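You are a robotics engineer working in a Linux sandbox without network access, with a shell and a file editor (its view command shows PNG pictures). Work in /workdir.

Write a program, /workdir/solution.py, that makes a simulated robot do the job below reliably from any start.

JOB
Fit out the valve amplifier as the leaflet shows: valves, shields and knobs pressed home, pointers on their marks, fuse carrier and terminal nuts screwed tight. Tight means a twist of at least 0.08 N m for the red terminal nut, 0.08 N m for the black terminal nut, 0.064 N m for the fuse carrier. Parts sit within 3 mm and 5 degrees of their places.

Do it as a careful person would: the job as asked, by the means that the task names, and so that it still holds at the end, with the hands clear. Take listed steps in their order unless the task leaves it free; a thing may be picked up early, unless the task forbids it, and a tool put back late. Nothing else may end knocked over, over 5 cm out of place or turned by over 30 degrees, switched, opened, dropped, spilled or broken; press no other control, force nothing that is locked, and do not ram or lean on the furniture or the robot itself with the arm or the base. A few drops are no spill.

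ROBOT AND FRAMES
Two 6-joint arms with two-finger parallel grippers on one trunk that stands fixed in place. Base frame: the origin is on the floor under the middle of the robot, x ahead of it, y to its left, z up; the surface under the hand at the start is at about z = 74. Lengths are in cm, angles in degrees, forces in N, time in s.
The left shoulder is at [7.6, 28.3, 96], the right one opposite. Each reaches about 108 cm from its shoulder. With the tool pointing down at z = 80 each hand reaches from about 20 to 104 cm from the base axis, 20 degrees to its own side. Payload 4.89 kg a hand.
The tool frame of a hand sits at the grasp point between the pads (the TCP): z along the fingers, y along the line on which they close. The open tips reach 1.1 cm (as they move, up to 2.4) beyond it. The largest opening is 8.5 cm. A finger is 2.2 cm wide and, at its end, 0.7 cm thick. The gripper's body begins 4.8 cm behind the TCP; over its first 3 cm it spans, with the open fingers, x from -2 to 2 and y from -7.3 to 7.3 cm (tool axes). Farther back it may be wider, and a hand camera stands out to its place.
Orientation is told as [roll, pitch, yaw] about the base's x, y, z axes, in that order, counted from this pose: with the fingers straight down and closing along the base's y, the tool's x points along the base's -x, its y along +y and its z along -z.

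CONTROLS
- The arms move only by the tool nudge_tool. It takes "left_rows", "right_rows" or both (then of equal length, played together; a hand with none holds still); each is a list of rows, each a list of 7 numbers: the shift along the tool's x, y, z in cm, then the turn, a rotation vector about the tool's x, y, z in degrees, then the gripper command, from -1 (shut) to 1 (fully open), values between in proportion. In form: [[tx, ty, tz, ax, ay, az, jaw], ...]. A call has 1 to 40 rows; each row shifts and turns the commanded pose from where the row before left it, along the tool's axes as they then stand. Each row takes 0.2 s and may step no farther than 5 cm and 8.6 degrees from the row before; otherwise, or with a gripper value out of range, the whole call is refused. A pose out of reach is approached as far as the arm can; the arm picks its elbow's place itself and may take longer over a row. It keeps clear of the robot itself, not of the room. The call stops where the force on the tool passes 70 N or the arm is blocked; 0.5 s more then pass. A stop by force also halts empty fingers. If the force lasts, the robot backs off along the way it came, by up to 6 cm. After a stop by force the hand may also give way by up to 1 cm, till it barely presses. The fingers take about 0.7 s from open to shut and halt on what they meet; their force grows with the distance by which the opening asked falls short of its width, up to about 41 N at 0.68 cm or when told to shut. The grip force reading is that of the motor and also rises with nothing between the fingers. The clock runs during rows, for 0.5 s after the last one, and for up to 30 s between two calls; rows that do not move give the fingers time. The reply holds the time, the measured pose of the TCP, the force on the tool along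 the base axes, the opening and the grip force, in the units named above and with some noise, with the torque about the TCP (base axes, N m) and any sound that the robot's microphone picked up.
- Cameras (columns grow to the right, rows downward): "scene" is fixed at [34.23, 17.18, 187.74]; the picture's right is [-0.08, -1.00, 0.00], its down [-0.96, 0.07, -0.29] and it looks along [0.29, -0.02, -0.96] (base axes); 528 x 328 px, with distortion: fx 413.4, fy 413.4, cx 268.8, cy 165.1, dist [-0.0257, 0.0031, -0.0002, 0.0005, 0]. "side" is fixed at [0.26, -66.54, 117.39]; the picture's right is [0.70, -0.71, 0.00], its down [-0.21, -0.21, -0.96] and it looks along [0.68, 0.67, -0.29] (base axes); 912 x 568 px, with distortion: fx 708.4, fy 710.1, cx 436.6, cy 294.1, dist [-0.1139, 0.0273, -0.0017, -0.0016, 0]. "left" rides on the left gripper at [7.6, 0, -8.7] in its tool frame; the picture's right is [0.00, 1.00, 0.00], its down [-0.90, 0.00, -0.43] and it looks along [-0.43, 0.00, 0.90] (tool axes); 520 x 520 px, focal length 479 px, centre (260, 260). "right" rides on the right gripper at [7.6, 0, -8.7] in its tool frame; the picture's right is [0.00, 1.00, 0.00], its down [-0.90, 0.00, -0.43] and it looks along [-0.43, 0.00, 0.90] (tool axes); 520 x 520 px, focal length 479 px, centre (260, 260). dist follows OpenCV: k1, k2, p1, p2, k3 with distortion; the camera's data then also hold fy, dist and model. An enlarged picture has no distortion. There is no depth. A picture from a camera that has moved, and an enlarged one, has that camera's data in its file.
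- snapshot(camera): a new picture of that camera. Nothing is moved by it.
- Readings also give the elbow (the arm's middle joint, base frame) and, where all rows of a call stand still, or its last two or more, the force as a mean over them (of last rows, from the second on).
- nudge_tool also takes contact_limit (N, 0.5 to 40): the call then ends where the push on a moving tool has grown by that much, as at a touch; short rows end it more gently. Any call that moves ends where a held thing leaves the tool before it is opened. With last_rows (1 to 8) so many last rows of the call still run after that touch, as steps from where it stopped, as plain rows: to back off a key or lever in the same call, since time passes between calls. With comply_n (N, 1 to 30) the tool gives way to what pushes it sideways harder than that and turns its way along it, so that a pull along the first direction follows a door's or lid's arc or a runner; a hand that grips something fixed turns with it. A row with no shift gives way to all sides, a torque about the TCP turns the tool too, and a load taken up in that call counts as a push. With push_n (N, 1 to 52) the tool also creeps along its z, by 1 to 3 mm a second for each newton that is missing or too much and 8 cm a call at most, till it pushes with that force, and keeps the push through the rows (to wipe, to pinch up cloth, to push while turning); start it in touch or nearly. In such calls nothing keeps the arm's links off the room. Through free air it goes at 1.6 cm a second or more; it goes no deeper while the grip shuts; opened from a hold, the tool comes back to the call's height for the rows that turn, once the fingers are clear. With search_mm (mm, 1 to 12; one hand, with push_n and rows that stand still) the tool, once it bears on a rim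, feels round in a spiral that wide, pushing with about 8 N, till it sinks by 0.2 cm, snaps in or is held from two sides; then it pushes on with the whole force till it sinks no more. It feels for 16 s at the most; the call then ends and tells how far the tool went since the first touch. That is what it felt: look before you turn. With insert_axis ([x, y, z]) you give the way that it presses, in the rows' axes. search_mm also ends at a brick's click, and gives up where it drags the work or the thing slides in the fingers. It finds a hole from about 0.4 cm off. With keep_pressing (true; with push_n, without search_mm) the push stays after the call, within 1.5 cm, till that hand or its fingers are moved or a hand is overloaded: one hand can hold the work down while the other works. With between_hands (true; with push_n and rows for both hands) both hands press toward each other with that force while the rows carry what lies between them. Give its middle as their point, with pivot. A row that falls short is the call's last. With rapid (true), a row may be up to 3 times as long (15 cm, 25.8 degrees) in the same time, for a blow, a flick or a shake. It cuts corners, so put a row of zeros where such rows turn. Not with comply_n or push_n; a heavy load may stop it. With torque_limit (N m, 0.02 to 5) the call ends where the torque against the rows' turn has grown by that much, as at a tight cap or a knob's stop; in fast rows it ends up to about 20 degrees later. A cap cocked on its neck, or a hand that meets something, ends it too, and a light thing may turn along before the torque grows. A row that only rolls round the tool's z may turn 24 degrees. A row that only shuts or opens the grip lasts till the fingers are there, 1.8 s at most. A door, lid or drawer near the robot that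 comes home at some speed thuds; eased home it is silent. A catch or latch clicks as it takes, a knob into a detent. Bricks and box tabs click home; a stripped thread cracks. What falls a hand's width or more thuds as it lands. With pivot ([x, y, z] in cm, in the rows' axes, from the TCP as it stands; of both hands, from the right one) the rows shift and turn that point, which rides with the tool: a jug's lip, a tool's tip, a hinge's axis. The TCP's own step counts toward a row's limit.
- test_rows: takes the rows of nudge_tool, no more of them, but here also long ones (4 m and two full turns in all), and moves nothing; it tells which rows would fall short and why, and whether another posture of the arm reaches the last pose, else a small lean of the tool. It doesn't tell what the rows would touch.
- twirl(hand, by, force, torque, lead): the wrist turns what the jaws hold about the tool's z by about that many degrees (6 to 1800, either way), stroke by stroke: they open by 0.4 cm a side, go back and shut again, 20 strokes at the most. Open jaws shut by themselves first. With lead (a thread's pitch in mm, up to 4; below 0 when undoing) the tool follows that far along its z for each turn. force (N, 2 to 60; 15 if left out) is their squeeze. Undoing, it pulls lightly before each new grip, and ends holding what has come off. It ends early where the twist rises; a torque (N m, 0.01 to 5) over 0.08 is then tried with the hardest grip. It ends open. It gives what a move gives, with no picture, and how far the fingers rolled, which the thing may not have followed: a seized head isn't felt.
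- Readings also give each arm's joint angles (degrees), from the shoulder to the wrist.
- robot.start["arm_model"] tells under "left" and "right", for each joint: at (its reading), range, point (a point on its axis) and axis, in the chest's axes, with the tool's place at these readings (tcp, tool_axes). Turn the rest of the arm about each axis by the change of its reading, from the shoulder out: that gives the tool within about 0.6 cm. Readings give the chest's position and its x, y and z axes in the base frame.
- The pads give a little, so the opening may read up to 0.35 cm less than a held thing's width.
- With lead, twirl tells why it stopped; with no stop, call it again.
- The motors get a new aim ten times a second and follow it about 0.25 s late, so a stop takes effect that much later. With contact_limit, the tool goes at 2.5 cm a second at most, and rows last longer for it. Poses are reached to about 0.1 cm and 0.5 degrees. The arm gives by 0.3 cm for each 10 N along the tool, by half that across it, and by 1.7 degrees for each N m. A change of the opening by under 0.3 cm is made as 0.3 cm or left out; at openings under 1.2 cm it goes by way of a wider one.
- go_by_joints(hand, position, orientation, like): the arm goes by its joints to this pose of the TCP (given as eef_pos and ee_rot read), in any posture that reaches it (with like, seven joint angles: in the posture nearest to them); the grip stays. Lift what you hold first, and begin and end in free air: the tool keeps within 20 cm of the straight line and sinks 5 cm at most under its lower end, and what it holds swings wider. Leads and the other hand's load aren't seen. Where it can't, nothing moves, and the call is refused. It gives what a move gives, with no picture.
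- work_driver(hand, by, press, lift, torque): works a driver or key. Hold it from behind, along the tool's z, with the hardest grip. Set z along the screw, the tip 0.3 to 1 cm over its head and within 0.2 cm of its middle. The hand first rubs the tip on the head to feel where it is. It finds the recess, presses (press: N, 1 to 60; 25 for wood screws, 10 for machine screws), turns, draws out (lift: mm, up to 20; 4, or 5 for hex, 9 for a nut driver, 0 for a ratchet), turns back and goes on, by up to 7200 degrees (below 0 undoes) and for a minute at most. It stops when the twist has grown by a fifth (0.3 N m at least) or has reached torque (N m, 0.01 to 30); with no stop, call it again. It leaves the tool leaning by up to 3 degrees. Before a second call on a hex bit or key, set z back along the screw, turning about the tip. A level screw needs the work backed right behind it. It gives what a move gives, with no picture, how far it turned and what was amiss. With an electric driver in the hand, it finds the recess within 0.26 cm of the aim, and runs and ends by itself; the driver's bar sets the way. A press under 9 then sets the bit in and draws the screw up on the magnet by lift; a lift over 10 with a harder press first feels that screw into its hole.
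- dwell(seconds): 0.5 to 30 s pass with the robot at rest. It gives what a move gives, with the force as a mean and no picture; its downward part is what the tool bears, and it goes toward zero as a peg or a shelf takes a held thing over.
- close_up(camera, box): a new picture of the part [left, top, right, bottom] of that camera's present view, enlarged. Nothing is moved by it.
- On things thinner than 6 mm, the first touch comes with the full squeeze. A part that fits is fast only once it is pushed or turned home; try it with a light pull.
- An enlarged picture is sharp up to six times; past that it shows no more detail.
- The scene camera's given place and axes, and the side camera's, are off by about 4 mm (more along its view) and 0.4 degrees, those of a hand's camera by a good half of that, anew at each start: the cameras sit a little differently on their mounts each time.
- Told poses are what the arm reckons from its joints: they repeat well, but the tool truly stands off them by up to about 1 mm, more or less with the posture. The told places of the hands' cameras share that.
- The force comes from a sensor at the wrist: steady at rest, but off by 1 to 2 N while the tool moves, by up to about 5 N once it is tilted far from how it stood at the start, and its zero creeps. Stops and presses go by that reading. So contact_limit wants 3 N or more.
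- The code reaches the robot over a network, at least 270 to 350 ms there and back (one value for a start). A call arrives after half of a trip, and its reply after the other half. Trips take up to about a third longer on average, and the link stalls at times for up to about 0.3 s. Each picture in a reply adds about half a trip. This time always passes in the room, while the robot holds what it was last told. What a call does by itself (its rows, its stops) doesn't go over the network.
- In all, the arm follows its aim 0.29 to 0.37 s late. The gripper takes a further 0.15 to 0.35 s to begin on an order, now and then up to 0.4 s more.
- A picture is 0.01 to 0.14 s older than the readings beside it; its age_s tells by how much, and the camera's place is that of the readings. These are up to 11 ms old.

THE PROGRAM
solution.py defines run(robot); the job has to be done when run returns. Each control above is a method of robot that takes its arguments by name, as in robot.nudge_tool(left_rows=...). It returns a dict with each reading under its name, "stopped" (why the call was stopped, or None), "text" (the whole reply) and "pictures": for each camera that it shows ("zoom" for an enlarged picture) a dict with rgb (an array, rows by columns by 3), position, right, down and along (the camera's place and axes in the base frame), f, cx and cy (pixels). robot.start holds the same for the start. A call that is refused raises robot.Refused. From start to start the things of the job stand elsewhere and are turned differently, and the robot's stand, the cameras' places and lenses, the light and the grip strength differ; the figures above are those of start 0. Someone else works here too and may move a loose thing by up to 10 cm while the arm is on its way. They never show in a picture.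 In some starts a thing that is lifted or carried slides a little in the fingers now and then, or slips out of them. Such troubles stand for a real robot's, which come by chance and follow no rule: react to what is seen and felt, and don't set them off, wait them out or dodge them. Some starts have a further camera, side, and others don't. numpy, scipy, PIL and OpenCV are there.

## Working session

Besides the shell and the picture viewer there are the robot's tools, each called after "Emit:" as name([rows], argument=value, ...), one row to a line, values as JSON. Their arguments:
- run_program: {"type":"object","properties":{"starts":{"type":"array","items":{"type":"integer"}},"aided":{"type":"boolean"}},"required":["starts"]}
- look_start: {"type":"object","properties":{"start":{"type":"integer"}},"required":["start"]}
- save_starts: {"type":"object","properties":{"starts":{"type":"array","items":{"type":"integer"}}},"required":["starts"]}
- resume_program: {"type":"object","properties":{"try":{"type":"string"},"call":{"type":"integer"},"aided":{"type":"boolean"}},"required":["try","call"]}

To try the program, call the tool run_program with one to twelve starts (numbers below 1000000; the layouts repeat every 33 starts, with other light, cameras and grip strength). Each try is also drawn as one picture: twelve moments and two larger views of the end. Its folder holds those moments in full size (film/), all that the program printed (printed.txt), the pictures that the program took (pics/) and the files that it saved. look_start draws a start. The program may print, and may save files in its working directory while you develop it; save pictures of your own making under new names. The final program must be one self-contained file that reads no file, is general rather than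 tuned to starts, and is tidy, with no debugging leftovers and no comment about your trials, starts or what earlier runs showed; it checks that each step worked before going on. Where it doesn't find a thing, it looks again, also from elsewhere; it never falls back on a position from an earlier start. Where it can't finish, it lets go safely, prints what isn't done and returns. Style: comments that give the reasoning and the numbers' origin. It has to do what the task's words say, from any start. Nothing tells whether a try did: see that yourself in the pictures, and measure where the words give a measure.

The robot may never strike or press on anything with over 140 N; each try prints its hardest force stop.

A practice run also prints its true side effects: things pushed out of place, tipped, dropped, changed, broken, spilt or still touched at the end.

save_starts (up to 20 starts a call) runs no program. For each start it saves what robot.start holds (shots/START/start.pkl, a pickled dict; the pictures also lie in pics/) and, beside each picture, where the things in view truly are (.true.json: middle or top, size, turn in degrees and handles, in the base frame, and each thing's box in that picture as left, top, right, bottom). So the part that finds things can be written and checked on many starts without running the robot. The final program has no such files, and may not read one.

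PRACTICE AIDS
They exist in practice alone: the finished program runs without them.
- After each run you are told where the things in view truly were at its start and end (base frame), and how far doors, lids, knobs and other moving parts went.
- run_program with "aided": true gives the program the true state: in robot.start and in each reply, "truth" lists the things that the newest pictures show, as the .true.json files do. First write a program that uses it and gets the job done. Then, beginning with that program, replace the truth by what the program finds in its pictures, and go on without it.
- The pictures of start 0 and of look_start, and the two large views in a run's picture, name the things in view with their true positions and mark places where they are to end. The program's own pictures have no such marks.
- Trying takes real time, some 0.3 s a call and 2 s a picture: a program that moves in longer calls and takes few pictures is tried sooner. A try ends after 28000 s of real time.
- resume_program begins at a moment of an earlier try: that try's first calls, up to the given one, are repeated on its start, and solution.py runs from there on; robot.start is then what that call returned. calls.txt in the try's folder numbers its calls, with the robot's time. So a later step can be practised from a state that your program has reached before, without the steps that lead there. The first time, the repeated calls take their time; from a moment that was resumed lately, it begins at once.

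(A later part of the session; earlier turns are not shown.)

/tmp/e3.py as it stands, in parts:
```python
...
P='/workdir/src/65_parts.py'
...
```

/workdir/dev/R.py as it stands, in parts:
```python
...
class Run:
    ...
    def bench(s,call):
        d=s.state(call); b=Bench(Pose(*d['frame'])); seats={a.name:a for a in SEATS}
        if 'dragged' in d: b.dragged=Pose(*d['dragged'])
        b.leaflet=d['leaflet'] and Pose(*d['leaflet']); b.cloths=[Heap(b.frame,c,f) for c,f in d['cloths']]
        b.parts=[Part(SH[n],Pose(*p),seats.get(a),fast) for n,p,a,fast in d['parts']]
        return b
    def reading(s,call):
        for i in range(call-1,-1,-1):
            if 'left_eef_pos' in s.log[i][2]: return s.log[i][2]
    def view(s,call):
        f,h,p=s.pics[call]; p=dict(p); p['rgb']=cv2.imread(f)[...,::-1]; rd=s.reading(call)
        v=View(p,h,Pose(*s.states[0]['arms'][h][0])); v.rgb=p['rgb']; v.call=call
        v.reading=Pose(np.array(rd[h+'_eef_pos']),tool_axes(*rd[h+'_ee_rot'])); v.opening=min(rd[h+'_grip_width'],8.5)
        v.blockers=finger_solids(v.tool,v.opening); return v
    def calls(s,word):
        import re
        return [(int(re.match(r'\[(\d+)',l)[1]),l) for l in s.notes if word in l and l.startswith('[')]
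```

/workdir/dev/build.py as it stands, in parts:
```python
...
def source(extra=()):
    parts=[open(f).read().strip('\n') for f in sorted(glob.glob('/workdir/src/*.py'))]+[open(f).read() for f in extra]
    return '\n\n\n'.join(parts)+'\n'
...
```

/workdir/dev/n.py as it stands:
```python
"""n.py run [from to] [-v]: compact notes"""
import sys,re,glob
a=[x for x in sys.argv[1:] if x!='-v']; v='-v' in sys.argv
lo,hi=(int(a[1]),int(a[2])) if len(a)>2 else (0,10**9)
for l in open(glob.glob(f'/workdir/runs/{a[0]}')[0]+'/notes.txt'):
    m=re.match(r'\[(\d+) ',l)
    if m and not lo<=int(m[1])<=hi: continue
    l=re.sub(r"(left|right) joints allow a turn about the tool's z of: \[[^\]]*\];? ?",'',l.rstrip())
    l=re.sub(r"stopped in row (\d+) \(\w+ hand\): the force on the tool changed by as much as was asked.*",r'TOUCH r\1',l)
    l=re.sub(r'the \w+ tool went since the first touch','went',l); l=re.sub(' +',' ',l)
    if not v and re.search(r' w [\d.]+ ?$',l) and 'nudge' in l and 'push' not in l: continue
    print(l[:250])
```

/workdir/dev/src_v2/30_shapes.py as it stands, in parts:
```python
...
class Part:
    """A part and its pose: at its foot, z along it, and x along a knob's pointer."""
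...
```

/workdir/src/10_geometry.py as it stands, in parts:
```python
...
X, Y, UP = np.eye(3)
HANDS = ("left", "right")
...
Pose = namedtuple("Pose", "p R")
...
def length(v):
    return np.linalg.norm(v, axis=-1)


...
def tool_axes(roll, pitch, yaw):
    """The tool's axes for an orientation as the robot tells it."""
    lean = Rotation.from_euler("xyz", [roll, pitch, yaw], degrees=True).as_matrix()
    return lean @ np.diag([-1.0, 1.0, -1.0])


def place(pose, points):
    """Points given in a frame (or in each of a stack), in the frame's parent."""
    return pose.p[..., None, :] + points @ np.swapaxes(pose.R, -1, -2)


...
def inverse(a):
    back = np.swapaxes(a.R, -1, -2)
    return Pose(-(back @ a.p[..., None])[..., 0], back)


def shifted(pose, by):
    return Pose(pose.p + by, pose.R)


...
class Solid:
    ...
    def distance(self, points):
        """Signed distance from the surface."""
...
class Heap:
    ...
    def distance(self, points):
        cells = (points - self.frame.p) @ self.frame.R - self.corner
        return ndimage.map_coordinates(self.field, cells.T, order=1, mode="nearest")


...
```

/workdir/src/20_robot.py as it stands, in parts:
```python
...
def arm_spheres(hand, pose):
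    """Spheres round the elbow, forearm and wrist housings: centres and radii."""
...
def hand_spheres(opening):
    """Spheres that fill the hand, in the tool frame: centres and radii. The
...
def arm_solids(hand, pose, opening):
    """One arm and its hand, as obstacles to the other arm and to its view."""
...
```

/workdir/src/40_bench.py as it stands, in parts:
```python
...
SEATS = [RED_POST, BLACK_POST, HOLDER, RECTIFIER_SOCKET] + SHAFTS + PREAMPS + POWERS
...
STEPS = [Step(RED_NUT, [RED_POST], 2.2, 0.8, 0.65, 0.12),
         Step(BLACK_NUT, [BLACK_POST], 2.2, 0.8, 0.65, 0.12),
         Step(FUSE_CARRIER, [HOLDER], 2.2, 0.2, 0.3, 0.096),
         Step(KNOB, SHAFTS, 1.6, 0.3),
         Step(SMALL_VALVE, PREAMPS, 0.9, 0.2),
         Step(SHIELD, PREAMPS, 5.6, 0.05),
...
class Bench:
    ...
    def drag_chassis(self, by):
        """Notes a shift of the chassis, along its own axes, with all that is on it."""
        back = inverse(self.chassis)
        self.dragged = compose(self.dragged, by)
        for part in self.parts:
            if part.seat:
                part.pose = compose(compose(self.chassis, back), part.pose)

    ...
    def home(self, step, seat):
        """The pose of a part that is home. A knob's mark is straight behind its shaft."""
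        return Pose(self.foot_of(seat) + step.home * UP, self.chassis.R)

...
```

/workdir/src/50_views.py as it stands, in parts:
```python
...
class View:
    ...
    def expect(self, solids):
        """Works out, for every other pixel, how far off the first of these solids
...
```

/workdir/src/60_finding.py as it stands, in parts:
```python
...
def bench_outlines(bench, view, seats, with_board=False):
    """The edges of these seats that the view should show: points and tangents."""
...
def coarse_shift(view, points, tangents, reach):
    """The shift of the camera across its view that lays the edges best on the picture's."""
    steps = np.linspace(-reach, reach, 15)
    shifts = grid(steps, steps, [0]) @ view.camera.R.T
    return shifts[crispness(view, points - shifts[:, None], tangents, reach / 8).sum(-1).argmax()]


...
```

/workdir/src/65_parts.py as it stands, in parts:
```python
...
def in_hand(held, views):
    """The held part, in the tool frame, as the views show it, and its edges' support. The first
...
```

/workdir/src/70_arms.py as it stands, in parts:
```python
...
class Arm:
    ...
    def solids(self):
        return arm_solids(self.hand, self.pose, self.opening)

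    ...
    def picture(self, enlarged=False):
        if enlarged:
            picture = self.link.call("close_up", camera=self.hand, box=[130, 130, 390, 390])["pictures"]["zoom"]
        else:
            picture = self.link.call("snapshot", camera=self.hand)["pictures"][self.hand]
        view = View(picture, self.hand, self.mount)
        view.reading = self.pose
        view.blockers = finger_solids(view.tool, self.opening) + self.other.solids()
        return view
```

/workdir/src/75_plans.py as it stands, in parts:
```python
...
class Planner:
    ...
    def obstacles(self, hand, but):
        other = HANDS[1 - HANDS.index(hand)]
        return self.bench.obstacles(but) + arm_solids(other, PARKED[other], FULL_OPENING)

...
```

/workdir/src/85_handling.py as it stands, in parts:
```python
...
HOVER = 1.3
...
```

Emit:
run_program(starts=[70,67,81,84])

```text
start 70: the program ran to its end; ended at 1831 s after 565 calls; force stops 0; side effects: none; picture: runs/017_start70/film.png
truly, at the start (base frame, cm): rectifier valve middle [90.1, 25.6, 75.9], turned -156.0 degrees; power valve middle [86.8, 39.8, 75.6], turned 110.0 degrees; power valve middle [74.0, 37.2, 76.4], turned -159.0 degrees; power valve middle [65.0, -48.2, 75.6], turned 112.0 degrees; power valve middle [86.7, -33.7, 76.0], turned -121.0 degrees; small valve middle [69.0, 31.5, 79.0], turned -90.0 degrees; valve shield middle [59.1, 28.7, 76.2], turned 101.0 degrees; small valve middle [69.0, -27.0, 79.0], turned -90.0 degrees; valve shield middle [83.8, -39.2, 76.2], turned 57.0 degrees; pointer knob middle [50.8, -15.3, 74.9], turned -19.0 degrees; pointer knob middle [50.1, -3.1, 74.9], turned 104.0 degrees; pointer knob middle [61.1, -34.4, 75.7], turned -16.0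 degrees; red terminal nut middle [53.6, 29.0, 75.5], turned -117.0 degrees; black terminal nut middle [50.0, 4.9, 74.9], turned 91.0 degrees; fuse carrier middle [65.9, 34.5, 75.7], turned -72.0 degrees; teal recital t-shirt middle [63.9, 54.0, 77.5], its own corners (two of the hem, then the upper outer ends) [[55.8, 54.5, 74.2], [63.4, 56.3, 74.1], [65.5, 44.1, 74.1], [57.8, 61.3, 74.3]], the middle of its top edge [73.1, 48.7, 74.2], 17% lying open
truly, at the end (base frame, cm): rectifier valve middle [72.2, 11.0, 85.5], turned -164.0 degrees; power valve middle [72.2, 4.2, 84.9], turned -150.0 degrees; power valve middle [72.2, -1.8, 84.9], turned -93.0 degrees; power valve middle [65.0, -48.2, 75.6], turned 112.0 degrees; power valve middle [95.2, -28.5, 75.6], turned -150.0 degrees; small valve middle [66.3, 6.8, 82.9], turned -89.0 degrees; valve shield middle [66.2, 6.8, 83.1], turned -111.0 degrees; small valve middle [66.3, 1.4, 82.9], turned -90.0 degrees; valve shield middle [66.2, 1.4, 83.1], turned 116.0 degrees; pointer knob middle [66.4, -9.8, 81.2], turned -90.0 degrees; pointer knob middle [66.4, -4.4, 81.2], turned -90.0 degrees; pointer knob middle [66.4, -15.2, 81.2], turned -89.0 degrees; red terminal nut middle [79.8, -9.1, 81.6], turned -110.0 degrees; black terminal nut middle [79.8, -15.1, 81.6], turned -80.0 degrees; fuse carrier middle [66.2, 12.2, 81.9], turned 81.0 degrees; yellow patch lead middle [48.8, 68.5, 74.3]
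The amplifier is fitted out.

start 67: the program ran to its end; ended at 1574 s after 499 calls; force stops 0; side effects: va shield0 is still touched; picture: runs/017_start67/film.png
truly, at the start (base frame, cm): rectifier valve middle [101.7, 38.1, 75.9], turned -34.0 degrees; power valve middle [94.6, 29.8, 76.4], turned 170.0 degrees; power valve middle [84.0, 33.5, 76.4], turned 162.0 degrees; power valve middle [91.8, -30.3, 76.4], turned -98.0 degrees; power valve middle [103.0, -23.2, 75.6], turned 148.0 degrees; small valve middle [79.0, 41.5, 79.0], turned -90.0 degrees; valve shield middle [67.5, 28.6, 76.2], turned -36.0 degrees; small valve middle [79.0, -17.0, 79.0], turned -90.0 degrees; valve shield middle [77.0, -21.8, 76.2], turned 35.0 degrees; pointer knob middle [60.2, -0.9, 74.9], turned 7.0 degrees; pointer knob middle [64.1, -16.0, 75.7], turned -70.0 degrees; pointer knob middle [73.1, -27.5, 75.7], turned -163.0 degrees; red terminal nut middle [61.0, 16.9, 74.9], turned -88.0 degrees; black terminal nut middle [60.6, 22.9, 74.7], turned 13.0 degrees; fuse carrier middle [82.1, 37.7, 75.7], turned 169.0 degrees
truly, at the end (base frame, cm): rectifier valve middle [101.7, 38.1, 75.9], turned -34.0 degrees; power valve middle [94.6, 29.8, 76.4], turned 170.0 degrees; power valve middle [46.4, 2.1, 75.6], turned 110.0 degrees; power valve middle [91.8, -30.3, 76.4], turned -98.0 degrees; power valve middle [103.0, -23.2, 75.6], turned 148.0 degrees; small valve middle [76.2, 16.8, 82.9], turned -91.0 degrees; valve shield middle [50.7, -10.1, 87.7], turned -67.0 degrees; small valve middle [76.2, 11.4, 82.9], turned -91.0 degrees; valve shield middle [75.5, -22.7, 76.2], turned -146.0 degrees; pointer knob middle [76.4, 5.6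, 81.2], turned -90.0 degrees; pointer knob middle [76.4, 0.2, 81.2], turned -89.0 degrees; pointer knob middle [76.4, -5.2, 81.2], turned -89.0 degrees; red terminal nut middle [89.8, 1.0, 81.6], turned 116.0 degrees; black terminal nut middle [89.8, -5.0, 81.6], turned -56.0 degrees; fuse carrier middle [76.2, 22.2, 81.9], turned -102.0 degrees; amplifier chassis middle [83.0, 8.0, 80.5], turned -90.0 degrees
Stopped: the left arm fell short of where it was sent.
The amplifier is fitted out.

start 81: the program ran to its end; ended at 2078 s after 658 calls; force stops 0; side effects: none; picture: runs/017_start81/film.png
truly, at the start (base frame, cm): rectifier valve middle [84.0, 28.0, 80.5], turned -90.0 degrees; power valve middle [90.9, 29.0, 76.1], turned 97.0 degrees; power valve middle [89.5, 34.7, 76.4], turned 176.0 degrees; power valve middle [88.9, -22.9, 76.4], turned 47.0 degrees; power valve middle [84.4, -39.4, 76.4], turned 72.0 degrees; small valve middle [74.0, 31.5, 79.0], turned -90.0 degrees; valve shield middle [43.4, 11.7, 75.4], turned -98.0 degrees; small valve middle [74.0, -27.0, 79.0], turned -90.0 degrees; valve shield middle [73.1, -39.7, 76.2], turned 41.0 degrees; pointer knob middle [64.1, -9.6, 75.7], turned 91.0 degrees; pointer knob middle [44.6, -21.2, 74.9], turned -157.0 degrees; pointer knob middle [62.6, -37.3, 75.7], turned 138.0 degrees; red terminal nut middle [60.9, 12.1, 75.5], turned -79.0 degrees; black terminal nut middle [59.6, 19.5, 75.5], turned 88.0 degrees; fuse carrier middle [59.2, 33.5, 75.7], turned -99.0 degrees; teal recital t-shirt middle [68.9, 54.0, 77.5], its own corners (two of the hem, then the upper outer ends) [[60.8, 54.5, 74.2], [68.4, 56.3, 74.1], [70.5, 44.1, 74.1], [62.8, 61.3, 74.3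]], the middle of its top edge [78.1, 48.7, 74.2], 17% lying open
truly, at the end (base frame, cm): rectifier valve middle [77.3, 11.0, 85.5], turned -90.0 degrees; power valve middle [77.1, -1.8, 85.0], turned 146.0 degrees; power valve middle [77.3, 4.2, 84.9], turned -109.0 degrees; power valve middle [77.3, -7.8, 85.0], turned -34.0 degrees; power valve middle [77.3, -13.8, 84.9], turned 146.0 degrees; small valve middle [71.2, 6.8, 82.9], turned -90.0 degrees; valve shield middle [71.3, 6.8, 83.2], turned 167.0 degrees; small valve middle [71.2, 1.4, 82.9], turned -90.0 degrees; valve shield middle [71.3, 1.4, 83.1], turned -171.0 degrees; pointer knob middle [71.5, -4.4, 81.2], turned -90.0 degrees; pointer knob middle [71.5, -9.8, 81.2], turned -90.0 degrees; pointer knob middle [71.5, -15.2, 81.2], turned -90.0 degrees; red terminal nut middle [84.9, -9.0, 81.6], turned 136.0 degrees; black terminal nut middle [84.9, -15.0, 81.6], turned 93.0 degrees; fuse carrier middle [71.3, 12.2, 81.9], turned 5.0 degrees; yellow patch plug middle [39.7, 65.9, 74.7], turned -90.0 degrees
The amplifier is fitted out.

start 84: the program ran to its end; ended at 2089 s after 658 calls; force stops 0; side effects: none; picture: runs/017_start84/film.png
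truly, at the start (base frame, cm): rectifier valve middle [92.5, 28.5, 76.2], turned 133.0 degrees; power valve middle [92.6, 33.6, 76.0], turned -49.0 degrees; power valve middle [84.0, 26.0, 79.9], turned -90.0 degrees; power valve middle [85.8, -37.1, 76.3], turned -38.0 degrees; power valve middle [71.2, -34.7, 76.4], turned 79.0 degrees; small valve middle [74.0, 36.5, 79.0], turned -90.0 degrees; valve shield middle [52.2, 13.5, 75.4], turned -58.0 degrees; small valve middle [74.0, -22.0, 79.0], turned -90.0 degrees; valve shield middle [79.1, -40.4, 75.4], turned -75.0 degrees; pointer knob middle [59.1, -14.4, 75.7], turned -146.0 degrees; pointer knob middle [62.3, -3.6, 75.7], turned 14.0 degrees; pointer knob middle [50.6, -30.5, 74.9], turned 81.0 degrees; red terminal nut middle [60.5, 30.5, 75.5], turned 104.0 degrees; black terminal nut middle [58.3, 14.5, 75.5], turned 1.0 degrees; fuse carrier middle [66.9, 43.9, 75.1], turned 63.0 degrees
truly, at the end (base frame, cm): rectifier valve middle [77.3, 15.9, 85.6], turned 14.0 degrees; power valve middle [77.2, 3.0, 85.0], turned 123.0 degrees; power valve middle [77.3, 9.2, 84.9], turned -45.0 degrees; power valve middle [77.3, -8.9, 85.0], turned 158.0 degrees; power valve middle [77.3, -2.8, 84.9], turned 159.0 degrees; small valve middle [71.3, 11.8, 82.9], turned -91.0 degrees; valve shield middle [71.3, 11.8, 83.1], turned 164.0 degrees; small valve middle [71.2, 6.4, 83.0], turned -90.0 degrees; valve shield middle [71.3, 6.4, 83.2], turned -93.0 degrees; pointer knob middle [71.5, -4.8, 81.2], turned -91.0 degrees; pointer knob middle [71.5, 0.6, 81.2], turned -90.0 degrees; pointer knob middle [71.5, -10.2, 81.2], turned -91.0 degrees; red terminal nut middle [84.9, -4.1, 81.6], turned -67.0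 degrees; black terminal nut middle [84.9, -10.1, 81.6], turned 174.0 degrees; fuse carrier middle [71.3, 17.2, 81.9], turned 93.0 degrees; yellow patch plug middle [39.7, 70.9, 74.7], turned -90.0 degrees
The amplifier is fitted out.
```

```bash
cd /workdir && for s in 70 67 81 84; do echo "--- $s"; grep -h -E "\] X |TROUBLE|SKIPPED|DRAG|Traceback|end real" runs/017_start$s/notes.txt | cut -c1-190 | sed 's/ t[0-9]*\]/]/' | awk '{k=$0; sub(/^\[[0-9]+\]/,"",k); if (k==p) {n++} else {if(n)print "   x"n+1; n=0; print}; p=k}' | head -60; done
```

```text
--- 70
[53] X DRAW fuse carrier axis [ 0.95  0.3  -0.01] want [-1.23  3.84  0.  ] got [-1.23  3.84  0.  ] turned 0 found False
[73] X DRAW valve shield axis [-0.98 -0.2   0.01] want [ 3.99  0.81 -0.01] got [ 3.99  0.81 -0.01] turned 0 found False
[86] X red terminal nut L1 travel 0.75 None feel:0.83(+0.00,-0.03)
[110] X black terminal nut L50 travel 0.75 None feel:0.90(-0.06,-0.04)
[141] X fuse carrier L45 travel 1.70 None feel:1.70(+0.05,-0.02)
[175] X pointer knob L2 travel 1.30 None feel:1.10(-0.05,-0.02) 6:1.09(-0.06,-0.02) 10:1.12(-0.02,+0.07) 30:1.28(-0.01,+0.00)S
[201] X pointer knob L1 travel 1.30 None feel:0.28(-0.00,-0.04) 6:0.30(-0.00,-0.05) 10:1.13(+0.05,-0.02) 30:1.25(+0.03,+0.00)S
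[226] X pointer knob L0 travel 1.30 None feel:1.13(-0.04,-0.05) 30:1.26(+0.00,-0.05)S
[252] X small valve L1 travel 0.70 None feel:0.06(+0.01,+0.06) 6:0.08(-0.00,+0.05) 10:0.15(+0.01,+0.05) 15:0.66(-0.01,+0.06)S
[278] X small valve L1 travel 0.70 None feel:-0.05(+0.08,+0.07) 6:0.13(+0.04,+0.06) 10:0.18(+0.05,+0.05) 15:0.72(+0.07,+0.06)S
[308] X valve shield L60 travel 5.55 None feel:4.69(+0.08,-0.06) 6:4.69(+0.06,-0.05) 10:4.69(+0.06,-0.05) 15:4.70(+0.07,-0.06) 30:4.86(+0.18,-0.08)
[338] X valve shield L60 travel 5.55 None feel:5.46(+0.01,-0.02) 30:5.65(-0.00,-0.02)S
[368] X rectifier valve L59 travel 1.10 B feel:0.15(+0.01,+0.00) 6:0.19(+0.00,-0.01) 10:0.28(-0.01,+0.01) 15:0.57(-0.01,+0.01) 30:1.05(+0.07,+0.04)S
[378] X LEAN B1S [0. 0.] foot [ 0.   -0.01  0.03] edges 0.67
[385] X REGRIP w 3.28 F [0.9 0.6 1.2] down 0.00 snap False
[393] X LEAN B2 [ 0.  -0.1] foot [-0.    0.    0.02] edges 0.67
[415] X power valve L60 travel 1.10 A feel:0.09(-0.08,-0.01) 6:0.20(-0.07,+0.01) 10:0.30(-0.09,+0.02) 15:0.60(-0.07,-0.00)
[425] X LEAN A1 [-0.3 -0.4] foot [0.02 0.   0.48] edges 0.73
[432] X REGRIP w 2.88 F [0.2 0.5 1.2] down 0.51 snap True
[441] X LEAN A2 [-0.2 -0. ] foot [ 0.04  0.01 -0.01] edges 0.68
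[467] X power valve L45 travel 1.10 B feel:0.18(+0.03,-0.06) 6:0.18(+0.03,-0.06) 10:0.47(-0.02,-0.04) 15:0.58(+0.00,-0.05) 30:1.07(-0.06,-0.05)S
[478] X LEAN B1S [ 0.1 -0.2] foot [-0.02  0.03 -0.05] edges 0.63
[486] X REGRIP w 2.84 F [0.2 1.  1.4] down 0.00 snap False
[495] X LEAN B2 [ 0.  -0.1] foot [-0.01  0.03 -0.05] edges 0.64
[504] TROUBLE the power valve has slipped out of the fingers
[508] TROUBLE no hand can get at the power valve
   x7
[532] SKIPPED
[536] TROUBLE no hand can get at the power valve
   x8
[564] SKIPPED
[565] end real 3612 cpu 92
--- 67
[57] X DRAW power valve axis [ 0.14  0.99 -0.03] want [1.15 7.82 0.  ] got [1.15 7.82 0.  ] turned 0 found False
[72] X DRAW valve shield axis [-0.57  0.82 -0.  ] want [-3.95  0.71 -0.  ] got [-3.95  0.71 -0.  ] turned 0 found False
[90] X red terminal nut L44 travel 0.75 None feel:0.77(+0.04,+0.01)
[121] X black terminal nut L15 travel 0.75 None feel:0.75(-0.05,+0.03)
[164] TROUBLE the fingers shut to 0.0 cm on the fuse carrier
[196] X fuse carrier L61 travel 1.70 None feel:1.66(-0.00,-0.01)
[233] X pointer knob L1 travel 1.30 None feel:1.07(-0.03,+0.02) 6:1.07(+0.01,+0.02) 10:1.07(+0.01,+0.02) 15:1.08(+0.02,+0.02) 30:1.24(-0.01,-0.03)S
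[255] X pointer knob L1 travel 1.30 None feel:1.17(-0.00,-0.05) 30:1.37(-0.03,-0.04)S
[278] X pointer knob L0 travel 1.30 None feel:1.15(+0.05,-0.06) 30:1.26(+0.01,-0.04)S
[304] X small valve L1 travel 0.70 None feel:-0.02(+0.01,-0.01) 6:0.17(+0.02,+0.08) 10:0.22(+0.03,+0.09) 15:0.78(+0.01,+0.05)S
[331] X small valve L1 travel 0.70 None feel:0.06(+0.05,+0.06) 6:0.10(+0.04,+0.02) 10:0.18(+0.04,+0.03) 15:0.71(+0.02,+0.03)S
[348] TROUBLE the right arm fell short of where it was sent
[351] TROUBLE the left arm fell short of where it was sent
   x7
[369] SKIPPED
[369] TROUBLE there is no free way for the left arm
[372] TROUBLE the left arm fell short of where it was sent
   x7
[390] SKIPPED
[390] TROUBLE there is no free way for the right arm
[393] TROUBLE the left arm fell short of where it was sent
   x7
[412] SKIPPED
[412] TROUBLE there is no free way for the right arm
[415] TROUBLE the left arm fell short of where it was sent
   x7
[433] SKIPPED
[433] TROUBLE there is no free way for the right arm
[436] TROUBLE the left arm fell short of where it was sent
   x7
[454] SKIPPED
[454] TROUBLE there is no free way for the right arm
[457] TROUBLE the left arm fell short of where it was sent
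   x7
[475] SKIPPED
[475] TROUBLE there is no free way for the right arm
[478] TROUBLE the left arm fell short of where it was sent
   x7
[496] SKIPPED
[499] TROUBLE the left arm fell short of where it was sent
[499] end real 3090 cpu 57
--- 81
[53] X DRAW fuse carrier axis [-0.99  0.16 -0.01] want [-0.64 -3.97 -0.  ] got [-0.64 -3.97 -0.  ] turned 1 found False
[67] X DRAW power valve axis [-0.7  -0.7   0.15] want [ 2.85 -2.81 -0.  ] got [ 3.06 -2.61 -0.53] turned 13 found True
[83] X DRAW valve shield axis [0.14 0.99 0.01] want [ 0.6   3.88 -0.01] got [ 0.6   3.88 -0.01] turned 1 found False
[100] X red terminal nut L1 travel 0.75 None feel:0.78(-0.01,+0.01)
[121] X black terminal nut L1 travel 0.75 None feel:0.72(+0.02,+0.02)
[145] X fuse carrier L45 travel 1.70 None feel:1.69(+0.02,-0.02)
[179] X pointer knob L1 travel 1.30 None feel:1.09(+0.02,-0.01) 6:1.10(+0.03,-0.01) 10:1.10(-0.01,-0.04) 15:1.19(-0.00,-0.01)S
[207] X pointer knob L0 travel 1.30 None feel:0.23(+0.03,-0.05) 6:0.23(+0.03,-0.05) 10:0.43(-0.00,-0.03) 15:1.11(+0.02,-0.06) 30:1.47(+0.04,-0.06)S
[243] X pointer knob L1 travel 1.30 None feel:1.12(-0.02,+0.00) 30:1.29(+0.01,+0.01)S
[269] X small valve L1 travel 0.70 None feel:0.06(+0.06,-0.03) 6:0.10(+0.04,-0.02) 10:0.27(+0.05,-0.03) 15:0.64(+0.05,-0.02)S
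[296] X small valve L1 travel 0.70 None feel:-0.09(+0.07,+0.06) 6:0.08(+0.08,+0.06) 10:0.16(+0.06,+0.06) 15:0.70(+0.05,+0.05)S
[324] X valve shield L30 travel 5.55 None feel:4.73(-0.10,-0.00) 6:4.74(-0.12,+0.02) 10:4.74(-0.13,-0.00) 15:4.72(-0.14,+0.01) 30:4.74(-0.16,-0.00)
[375] X valve shield L30 travel 5.55 None feel:4.74(-0.12,+0.07) 6:4.74(-0.11,+0.07) 10:4.73(-0.10,+0.07) 15:4.74(-0.12,+0.09) 30:4.80(-0.15,+0.11)
[427] X rectifier valve L0 travel 1.10 None feel:0.21(+0.01,-0.00) 6:0.27(+0.04,-0.01) 10:0.55(+0.02,-0.04) 15:0.64(+0.02,-0.04) 30:1.12(+0.02,-0.01)S
[455] X power valve L46 travel 1.10 B feel:0.09(-0.01,-0.04) 6:0.34(+0.00,-0.04) 10:0.58(-0.03,-0.03) 15:0.69(-0.07,-0.04) 30:1.13(-0.08,-0.05)S
[465] X LEAN B1S [-0.1  0.1] foot [ 0.02  0.   -0.  ] edges 0.66
[472] X REGRIP w 2.83 F [0.7 0.6 0.6] down 0.01 snap False
[480] X LEAN B2 [-0.   0.1] foot [ 0.02 -0.   -0.01] edges 0.65
[516] X power valve L46 travel 1.10 A feel:0.08(-0.05,+0.01) 6:0.35(-0.04,+0.04) 10:0.60(-0.09,+0.04) 15:0.70(-0.08,+0.04)
[527] X LEAN A1 [-6.1  1.8] foot [0.04 0.01 0.49] edges 0.67
[531] TROUBLE the hand met something on its way to the power valve
[567] X power valve L61 travel 1.10 B feel:0.22(-0.02,-0.00) 6:0.47(-0.01,-0.01) 10:0.51(-0.03,-0.01) 15:0.50(-0.02,-0.01) 30:0.51(-0.03,-0.01)
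[577] X LEAN B1 [0.2 0.2] foot [-0.   -0.01  0.52] edges 0.68
[584] X REGRIP w 2.80 F [-0.8  1.7  1.2] down 0.57 snap True
[593] X LEAN B2 [0.7 0. ] foot [-0.03 -0.    0.01] edges 0.66
[630] X power valve L46 travel 1.10 A feel:0.07(-0.03,+0.03) 6:0.51(-0.07,+0.01) 10:0.58(-0.02,-0.00) 15:0.67(-0.05,+0.01)
[641] X LEAN A1 [-4.4 -0.1] foot [-0.02 -0.03  0.5 ] edges 0.64
[648] X REGRIP w 2.91 F [-0.2  1.2  1.6] down 0.61 snap True
[657] X LEAN A2 [0.3 0.3] foot [-0.   -0.02 -0.05] edges 0.69
[658] end real 4359 cpu 106
--- 84
[53] X DRAW fuse carrier axis [ 0.05  0.99 -0.12] want [-2.68  2.96  0.  ] got [-2.68  2.96  0.  ] turned 0 found False
[72] X DRAW valve shield axis [0.97 0.25 0.02] want [-3.95 -1.03 -0.01] got [-3.95 -1.03 -0.01] turned 0 found False
[87] X red terminal nut L0 travel 0.75 None feel:0.92(+0.09,+0.00)
[108] X black terminal nut L0 travel 0.75 None feel:0.86(+0.05,-0.06)
[147] X fuse carrier L61 travel 1.70 None feel:1.70(+0.00,-0.04)
[184] X pointer knob L1 travel 1.30 None feel:1.09(+0.01,+0.01) 6:1.10(+0.00,+0.00) 10:1.10(+0.00,-0.01) 15:1.10(+0.01,-0.01) 30:1.22(+0.00,-0.01)S
[205] DRAG [0.07 0.33 0.  ] -0.3
[216] X pointer knob L1 travel 1.30 None feel:-0.02(-0.06,+0.00) 6:-0.02(-0.06,+0.00) 10:-0.02(-0.06,+0.00) 15:-0.01(-0.05,-0.01) search:1.05(-0.01,-0.29) 30:1.22(-0.03,-0.30)S
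[233] DRAG [-0.02 -0.4   0.  ] 0.1
[244] X pointer knob L0 travel 1.30 None feel:0.22(+0.03,-0.06) 6:0.22(+0.02,-0.06) 10:0.41(-0.02,-0.03) 15:1.11(+0.01,-0.02) 30:1.25(-0.02,+0.01)S
[262] DRAG [-0.06  0.5   0.  ] 0.1
[265] DRAG [-0.07 -0.44  0.  ] -0.0
[274] X small valve L2 travel 0.70 None feel:0.08(+0.08,-0.04) 6:0.15(+0.07,-0.03) 10:0.32(+0.05,-0.05) 15:0.73(+0.04,-0.05)S
[301] X small valve L3 travel 0.70 None feel:-0.19(+0.13,-0.01) 6:-0.01(+0.10,+0.03) 10:0.15(+0.10,-0.00) 15:0.56(+0.08,-0.00)S
[330] X valve shield L30 travel 5.55 None feel:4.72(-0.16,+0.02) 6:4.72(-0.14,+0.02) 10:4.72(-0.15,+0.03) 15:4.73(-0.16,+0.02) 30:4.75(-0.16,+0.01)
[366] X valve shield L58 travel 5.55 None feel:4.78(-0.06,+0.02) 6:4.81(-0.10,+0.01) 10:4.83(-0.10,+0.03) 15:4.83(-0.12,+0.02) 30:5.04(-0.23,+0.05)
[434] X rectifier valve L45 travel 1.10 B feel:0.05(-0.03,+0.01) 6:0.21(-0.01,-0.01) 10:0.50(-0.05,-0.02) 15:0.62(-0.01,-0.01) 30:1.10(-0.05,+0.01)S
[444] X LEAN B1S [ 0.1 -0.4] foot [-0.    0.04  0.02] edges 0.66
[451] X REGRIP w 3.19 F [-1.   0.2 -0.3] down 0.01 snap False
[459] X LEAN B2 [ 0.2 -0.3] foot [0.02 0.02 0.02] edges 0.68
[498] X power valve L1 travel 1.10 None feel:0.18(-0.04,-0.07) 6:0.25(-0.02,-0.07) 10:0.55(-0.04,-0.05) 15:0.67(-0.05,-0.07) 30:1.11(+0.01,-0.03)S
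[526] X power valve L46 travel 1.10 A feel:0.32(-0.03,-0.03) 6:0.40(-0.04,-0.02) 10:0.63(-0.01,-0.04) 15:0.71(-0.03,-0.05)
[536] X LEAN A1 [-3.1 -3.9] foot [ 0.02 -0.    0.47] edges 0.72
[540] TROUBLE the hand met something on its way to the power valve
[564] DRAG [ 0.39 -0.03  0.  ] -0.2
[578] X power valve L44 travel 1.10 B feel:0.11(-0.03,-0.04) 6:0.31(-0.06,-0.04) 10:0.56(-0.05,-0.02) 15:0.67(-0.05,-0.02) 30:1.16(-0.00,-0.00)S
[588] X LEAN B1S [ 0.4 -0.2] foot [-0.05 -0.   -0.01] edges 0.65
[596] X REGRIP w 2.88 F [ 0.1  0.  -0.7] down 0.00 snap False
[605] X LEAN B2 [ 0.6 -0.2] foot [-0.13 -0.01 -0.04] edges 0.64
[619] DRAG [-0.25  0.2   0.  ] -0.5
[622] DRAG [ 0.25 -0.23  0.  ] 0.5
[629] X power valve L60 travel 1.10 A feel:0.10(-0.06,-0.03) 6:0.31(-0.08,-0.06) 10:0.59(-0.06,-0.05) 15:0.68(-0.09,-0.08)
[639] X LEAN A1 [-0.4 -0.3] foot [-0.1  -0.    0.29] edges 0.64
[647] X REGRIP w 2.83 F [0.1 0.4 0.6] down 0.49 snap True
[657] X LEAN A2 [ 0.8 -0.1] foot [-0.12  0.   -0.13] edges 0.66
[658] end real 4260 cpu 82
```

```bash
cd /workdir && grep -h "end real" runs/015_*/notes.txt | awk '{print $1,$5}' | tr '\n' ' '; echo; python dev/n.py 017_start67 332 356 -v | cut -c1-330; echo; python dev/n.py 017_start70 496 512 | cut -c1-250;  python dev/n.py 017_start70 532 538 | cut -c1-250
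```

```text
[2039 9900 [358 2473 [445 2931 [435 2628 [430 2779 [457 2781 [465 3141 [451 3015 [391 2605 [1154 4421 [388 2723 [490 2947 
[334 t1258] on_seat(1) [0.03 0. 0.05] tilt [-0.3 0. ] yaw -0.1 edges 0.75 bare 0.35
[334 t1258] == 8 valve shield -> left preamp socket
[339 t1272] measured(2) 0.56 valve shield [67.51 28.48 76.16] ax[0.58 0.81 0. ] moved 0.15 mark 0.69
[339 t1272] plan left slant 30 lean 60 cost 1.2 w 2.77/3.87 straight True
[341 t1279] confirm [-0. -0.1 -0.01] 0.2 merit 0.65
[342 t1284] . nudge l [68.52 29.91 77.25] F [ 0.6 1.3 -0.3] w 3.89
[343 t1285] take w 2.77 off 0.01 0.00
[347 t1294] in_hand(1) foot [ 1.44 -0.03 4.84] d [-0.05 -0.03 0.04] turn [ 0.1 -0.5 -0. ] edges [0.78]
[348 t1300] . nudge r [ 59.7 11.35 100.99] F [-1.5 -1.2 1.8] w 3.23 right hand out of reach, approached as far as the arm can: row 19 (row 19: the arm would meet the other arm; short by 1.8 cm and 1.0 degrees)
[348 t1300] TROUBLE the right arm fell short of where it was sent
[351 t1308] . nudge l [52.31 -9.43 88.8 ] F [-0.5 0.7 -0.8] w 2.77 left hand out of reach, approached as far as the arm can: row 4 (row 4: the arm would meet the other arm; short by 1.7 cm and 0.0 degrees)
[351 t1308] TROUBLE the left arm fell short of where it was sent
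[354 t1314] . nudge l [52.3 -9.44 88.8 ] F [-0.6 0.8 -0.8] w 2.77 left hand out of reach, approached as far as the arm can: row 4 (row 4: the arm would meet the other arm; short by 1.7 cm and 0.0 degrees)
[354 t1314] TROUBLE the left arm fell short of where it was sent

[499 t1681] measured(2) 0.62 power valve [ 87.01 -33.66 75.89] ax[-0.42 0.9 0.08] moved 0.09 mark 0.50
[499 t1681] plan right slant 60 lean 29 cost 1.3 w 2.9/4.00 straight True
[501 t1690] confirm [0.04 0.01 0. ] 0.9 merit 0.58
[503 t1697] take w 2.88 off 0.02 -0.00
[504 t1698] . nudge r [ 86.6 -31.89 82.64] F [-0.8 0.9 -1.5] w 0.0 stopped in row 6 (right hand): the held thing left the tool; the commanded pose is now the measured one
[504 t1698] TROUBLE the power valve has slipped out of the fingers
[508 t1706] measured(2) 0.56 power valve [ 65.01 -48.14 75.54] ax[ 1. 0. -0.03] moved 0.02 mark 0.50
[508 t1706] plan None straight True
[508 t1706] TROUBLE no hand can get at the power valve
[512 t1715] measured(2) 0.57 power valve [ 65.03 -48.13 75.57] ax[ 1. 0. -0.03] moved 0.04 mark 0.50
[512 t1715] plan None straight True
[512 t1715] TROUBLE no hand can get at the power valve
[532 t1758] measured(2) 0.59 power valve [ 65.02 -48.14 75.56] ax[ 1. 0. -0.03] moved 0.03 mark 0.50
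[532 t1758] plan None straight True
[532 t1758] TROUBLE no hand can get at the power valve
[532 t1758] SKIPPED
[532 t1758] == 14 power valve -> power socket 4
[536 t1766] measured(2) 0.57 power valve [ 65.02 -48.16 75.56] ax[ 1. 0. -0.03] moved 0.03 mark 0.50
[536 t1766] plan None straight True
[536 t1766] TROUBLE no hand can get at the power valve
```

```bash
cd /workdir && for s in 70 67 81 84; do python dev/n.py 017_start$s 40 75 | grep -v -E "calibr|leaflet|board|measured\(|confirm" | cut -c1-200; done
```

```text
[47 t119] . nudge l {'push_n': 5} [65.57 38.7 78.87] F [0.3 1.1 2.1] w 1.2
[53 t130] find_parts 1 of 1 fuse carrier [65.19 36.62 75.7 ] ax[ 0.96 0.3 -0.01]
[53 t130] X DRAW fuse carrier axis [ 0.95 0.3 -0.01] want [-1.23 3.84 0. ] got [-1.23 3.84 0. ] turned 0 found False
[67 t181] . nudge l {'push_n': 5} [63.01 29.55 79.55] F [-2.1 3.1 4.8] w 1.84
[73 t192] find_parts 1 of 1 valve shield [59.75 28.81 76.25] ax[-0.97 -0.23 0.01]
[73 t192] X DRAW valve shield axis [-0.98 -0.2 0.01] want [ 3.99 0.81 -0.01] got [ 3.99 0.81 -0.01] turned 0 found False
[73 t192] == 0 red terminal nut -> red post
[51 t124] . nudge l {'push_n': 5} [85.15 40.82 79.51] F [-1.7 -2.7 5.6] w 1.95
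[57 t134] find_parts 1 of 1 power valve [84.3 37.01 76.39] ax[ 0.23 0.97 -0.04]
[57 t134] X DRAW power valve axis [ 0.14 0.99 -0.03] want [1.15 7.82 0. ] got [1.15 7.82 0. ] turned 0 found False
[66 t172] . nudge r {'push_n': 5} [ 73.29 -21.21 79.94] F [ 1.2 -2.7 6.1] w 1.82
[72 t182] find_parts 1 of 1 valve shield [ 75.49 -22.82 76.13] ax[-0.56 0.83 -0. ]
[72 t182] X DRAW valve shield axis [-0.57 0.82 -0. ] want [-3.95 0.71 -0. ] got [-3.95 0.71 -0. ] turned 0 found False
[72 t182] == 0 red terminal nut -> red post
[47 t119] . nudge l {'push_n': 5} [57.55 29.67 78.97] F [-4.8 1.8 10.4] w 1.15
[53 t129] find_parts 1 of 1 fuse carrier [58.71 30.63 75.64] ax[-0.97 0.24 0. ]
[53 t129] X DRAW fuse carrier axis [-0.99 0.16 -0.01] want [-0.64 -3.97 -0. ] got [-0.64 -3.97 -0. ] turned 1 found False
[61 t160] . nudge l {'push_n': 5} [93.94 26.4 79.1 ] F [-0.5 0.4 0.2] w 1.85
[67 t171] X DRAW power valve axis [-0.7 -0.7 0.15] want [ 2.85 -2.81 -0. ] got [ 3.06 -2.61 -0.53] turned 13 found True
[47 t121] . nudge l {'push_n': 5} [64.26 47.7 78.11] F [-0.6 0. -0.3] w 1.15
[53 t132] find_parts 1 of 1 fuse carrier [65.12 44.24 75.03] ax[ 0.39 0.92 -0.09]
[53 t132] X DRAW fuse carrier axis [ 0.05 0.99 -0.12] want [-2.68 2.96 0. ] got [-2.68 2.96 0. ] turned 0 found False
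[66 t170] . nudge r {'push_n': 5} [ 75.4 -41.42 78.75] F [ 2.1 -0.1 3.5] w 1.88
[72 t181] find_parts 1 of 1 valve shield [ 77.77 -40.85 75.45] ax[0.96 0.27 0.01]
[72 t181] X DRAW valve shield axis [0.97 0.25 0.02] want [-3.95 -1.03 -0.01] got [-3.95 -1.03 -0.01] turned 0 found False
[72 t181] == 0 red terminal nut -> red post
```

```bash
cd /workdir && python dev/n.py 017_start84 200 217 | cut -c1-200; python dev/n.py 017_start84 228 236 | cut -c1-200; python dev/n.py 017_start84 256 272 | cut -c1-200;  cd dev; cat > g.py <<'EOF'
from R import *
r=Run('017_start67')
for c in (347,348,351):
    rd=r.reading(c); P={h:Pose(np.array(rd[h+'_eef_pos']),tool_axes(*rd[h+'_ee_rot'])) for h in HANDS}
    for h,o in (HANDS,HANDS[::-1]):
        sol=arm_solids(o,P[o],rd[o+'_grip_width']); c1,r1=hand_spheres(rd[h+'_grip_width']); c2,r2=arm_spheres(h,P[h])
        cs=np.vstack([place(P[h],c1),c2]); rs=np.append(r1,r2)
        d=np.array([s.distance(cs)-rs for s in sol]); i,j=np.unravel_index(d.argmin(),d.shape)
        print(c,h,'gap %.1f'%d.min(),'solid',i,'sphere',j-len(r1),cs[j],P[h].p,rd[h+'_ee_rot'])
EOF
python g.py
```

```text
[203 t922] in_hand(1) foot [0.04 0. 2.86] d [0.02 0. 0.02] turn [0. 0.1 0.5] edges [0.85]
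[205 t928] DRAG [0.07 0.33 0. ] -0.3
[206 t933] side 88 apart
[206 t933] in_hand(2) foot [0.07 0.01 2.78] d [ 0.06 0.01 -0.06] turn [ 0. -0.7 0.2] edges [0.81, 0.55]
[207 t937] . nudge l [71.32 -4.51 84.43] F [-0.8 -0.3 0.3] w 2.44 TOUCH r15
[208 t940] . nudge l {'push_n': 6} [71.31 -4.51 84.43] F [-2.2 0.4 5.6] w 2.44
[210 t944] . nudge l {'push_n': 10} [71.32 -4.51 84.42] F [-3.4 0.8 9.8] w 2.44
[212 t947] . nudge l {'push_n': 15} [71.32 -4.51 84.42] F [-4.6 2. 15.6] w 2.44
[214 t954] . nudge l {'push_n': 7} [71.37 -4.8 83.36] F [-0.9 -0.6 0.4] w 2.44 went: [0.05, -0.28, -1.07]; stopped in row 8 (left hand): it sank and bears again, or is held from two sides; the command
[215 t957] . nudge l {'push_n': 30} [71.35 -4.81 83.2 ] F [-7.7 4. 30.9] w 2.44 heard: snap
[216 t958] X pointer knob L1 travel 1.30 None feel:-0.02(-0.06,+0.00) 6:-0.02(-0.06,+0.00) 10:-0.02(-0.06,+0.00) 15:-0.01(-0.05,-0.01) search:1.05(-0.01,-0.29) 30:1.22(-0.03,-0.30)S
[229 t994] take w 2.49 off -0.02 -0.00
[233 t1007] DRAG [-0.02 -0.4 0. ] 0.1
[233 t1007] in_hand(1) foot [-0.05 0.01 2.87] d [0.01 0.01 0.01] turn [-0. -0. 9.4] edges [0.9]
[233 t1007] side NONE
[233 t1007] in_hand(1) foot [-0.05 0.01 2.87] d [0.01 0.01 0.01] turn [-0. -0. 9.4] edges [0.9]
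[235 t1010] in_hand(1) foot [-0.06 0.01 2.87] d [-0. 0. 0.] turn [ 0. -0.1 0.1] edges [0.91]
[236 t1014] . nudge l [71.53 0.43 84.24] F [-1. -0.5 0.7] w 2.44 TOUCH r13
[256 t1057] take w 2.07 off -0.04 0.00
[260 t1064] in_hand(1) foot [-0.13 -0.03 3.74] d [-0.08 -0.03 -0.01] turn [ 0.2 -1.3 0. ] edges [0.74]
[262 t1070] DRAG [-0.06 0.5 0. ] 0.1
[263 t1076] side 88 apart
[263 t1076] in_hand(2) foot [-0.09 -0.03 3.69] d [-0.04 -0.03 -0.06] turn [ 0.2 -1.4 0. ] edges [0.72, 0.56]
[265 t1077] DRAG [-0.07 -0.44 0. ] -0.0
[265 t1077] in_hand(1) foot [-0.13 -0.03 3.68] d [-0.03 0. -0.01] turn [ 0.1 -0.5 0. ] edges [0.67]
[267 t1080] in_hand(1) foot [-0.11 -0.08 3.69] d [ 0.02 -0.05 0. ] turn [0.5 0.2 0. ] edges [0.65]
[268 t1084] . nudge l [71.19 11.74 84.53] F [-0.6 -0.5 0.5] w 2.07 TOUCH r12
[269 t1086] . nudge l {'push_n': 6} [71.18 11.75 84.41] F [ 1.3 -1.8 4.9] w 2.07
[271 t1090] . nudge l {'push_n': 10} [71.16 11.73 84.29] F [ 0.7 -1.2 9.8] w 2.07
347 left gap 55.8 solid 0 sphere 0 [ 38.06  31.52 121.85] [76.64 15.57 91.68] [0.1, -30.2, 104.6]
347 right gap 54.7 solid 0 sphere 0 [ -5.59 -24.95 133.16] [ 32.92 -57.88 104.39] [0.0, 0.2, -0.3]
348 left gap 6.4 solid 5 sphere 3 [ 60.03  23.93 118.11] [76.63 15.59 91.69] [0.2, -30.2, 104.6]
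348 right gap 5.8 solid 1 sphere -65 [ 57.6   14.63 109.05] [ 59.7   11.35 100.99] [34.8, -31.1, -45.9]
351 left gap -0.6 solid 5 sphere 3 [ 57.41  19.08 113.69] [52.31 -9.43 88.8 ] [-0.5, 60.1, 22.2]
351 right gap -1.8 solid 1 sphere -65 [ 57.61  14.61 109.07] [ 59.7   11.32 101.01] [34.7, -31.1, -45.8]
```

```bash
cd /workdir/dev; cat > off.py <<'EOF'
from R import *
import re
TODO=[(st,se) for st in STEPS for se in st.seats]
for name in sys.argv[1:]:
    r=Run(name); heads=r.calls('== '); out=[]; allv=[]
    cs=[c for c in r.pics if r.log[c-1][0]=='close_up']+[c for c,l in r.calls('in_hand(1)')]
    for c in sorted(set(cs)):
        if c not in r.pics: continue
        k=len([1 for c0,_ in heads if c0<c])-1; step,seat=TODO[k]
        b=r.bench(c-1); back=inverse(b.dragged); b.drag_chassis(back); v=r.view(c)
        rd=r.reading(c); o=HANDS[1-HANDS.index(v.source)]
        v.blockers+=arm_solids(o,Pose(np.array(rd[o+'_eef_pos']),tool_axes(*rd[o+'_ee_rot'])),min(rd[o+'_grip_width'],8.5))
        v.expect(b.obstacles(but=SEATS)+Part(step.shape,shifted(b.home(step,seat),(step.rim-step.home+HOVER)*UP)).solids())
        near=[a for a in SEATS if np.hypot(a.x-seat.x,a.y-seat.y)<9]
        pts,tg=bench_outlines(b,v,near)
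        if len(pts)<30: continue
        s=coarse_shift(v,pts,tg,0.8); s=s+coarse_shift(v,pts-s,tg,0.15)
        z=r.log[c-1][0]=='close_up'; allv.append((z,length(s)))
        if length(s)>0.22: out.append(f"{c}{'Z' if z else ''} {v.source[0]} cam{(s@v.camera.R)[:2]} world{s} rot{np.round(rd[v.source+'_ee_rot'])} age {r.pics[c][2].get('age_s')}")
    a=np.array(allv); print(name,'zoom',np.percentile(a[a[:,0]==1,1],[50,90]),'own',np.percentile(a[a[:,0]==0,1],[50,90]),{h:(np.array(m[0][0]).round(2),Rotation.from_matrix(m[0][1]).as_rotvec(degrees=True).round(2)) for h,m in r.states[0]['arms'].items()})
    print('\n'.join(out[:12]))
EOF
python off.py 017_start84 017_start81 017_start70 017_start67
```

```text
017_start84 zoom [0.11 0.24] own [0.1  0.15] {'left': (array([-0.13,  0.06,  0.04]), array([ 0.19,  0.01, -0.11])), 'right': (array([ 0.1 , -0.3 ,  0.19]), array([ 0.06, -0.03, -0.23]))}
262Z r cam[ 0.25 -0.14] world[-0.13 -0.16 -0.19] rot[-21. -37. 138.] age 0.09
291 r cam[ 0.07 -0.64] world[-0.57  0.07 -0.27] rot[-0.  0. -0.] age 0.087
488Z r cam[ 0.23 -0.07] world[-0.15 -0.14 -0.13] rot[-21. -37. 138.] age 0.084
017_start81 zoom [0.12 0.16] own [0.07 0.15] {'left': (array([-0.04,  0.01,  0.05]), array([-0.11, -0.04,  0.15])), 'right': (array([ 0.02,  0.2 , -0.09]), array([-0.1 ,  0.06, -0.15]))}
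286 r cam[ 0.05 -0.57] world[-0.52  0.05 -0.24] rot[0. 0. 0.] age 0.034
017_start70 zoom [0.06 0.07] own [0.07 0.1 ] {'left': (array([ 0.13, -0.07, -0.  ]), array([ 0.24,  0.02, -0.21])), 'right': (array([ 0.09, -0.05,  0.25]), array([ 0.01, -0.12,  0.09]))}

017_start67 zoom [0.06 0.08] own [0.07 0.08] {'left': (array([ 0.01, -0.11,  0.37]), array([0.  , 0.  , 0.37])), 'right': (array([-0.03,  0.15, -0.15]), array([-0.07, -0.1 ,  0.09]))}
```

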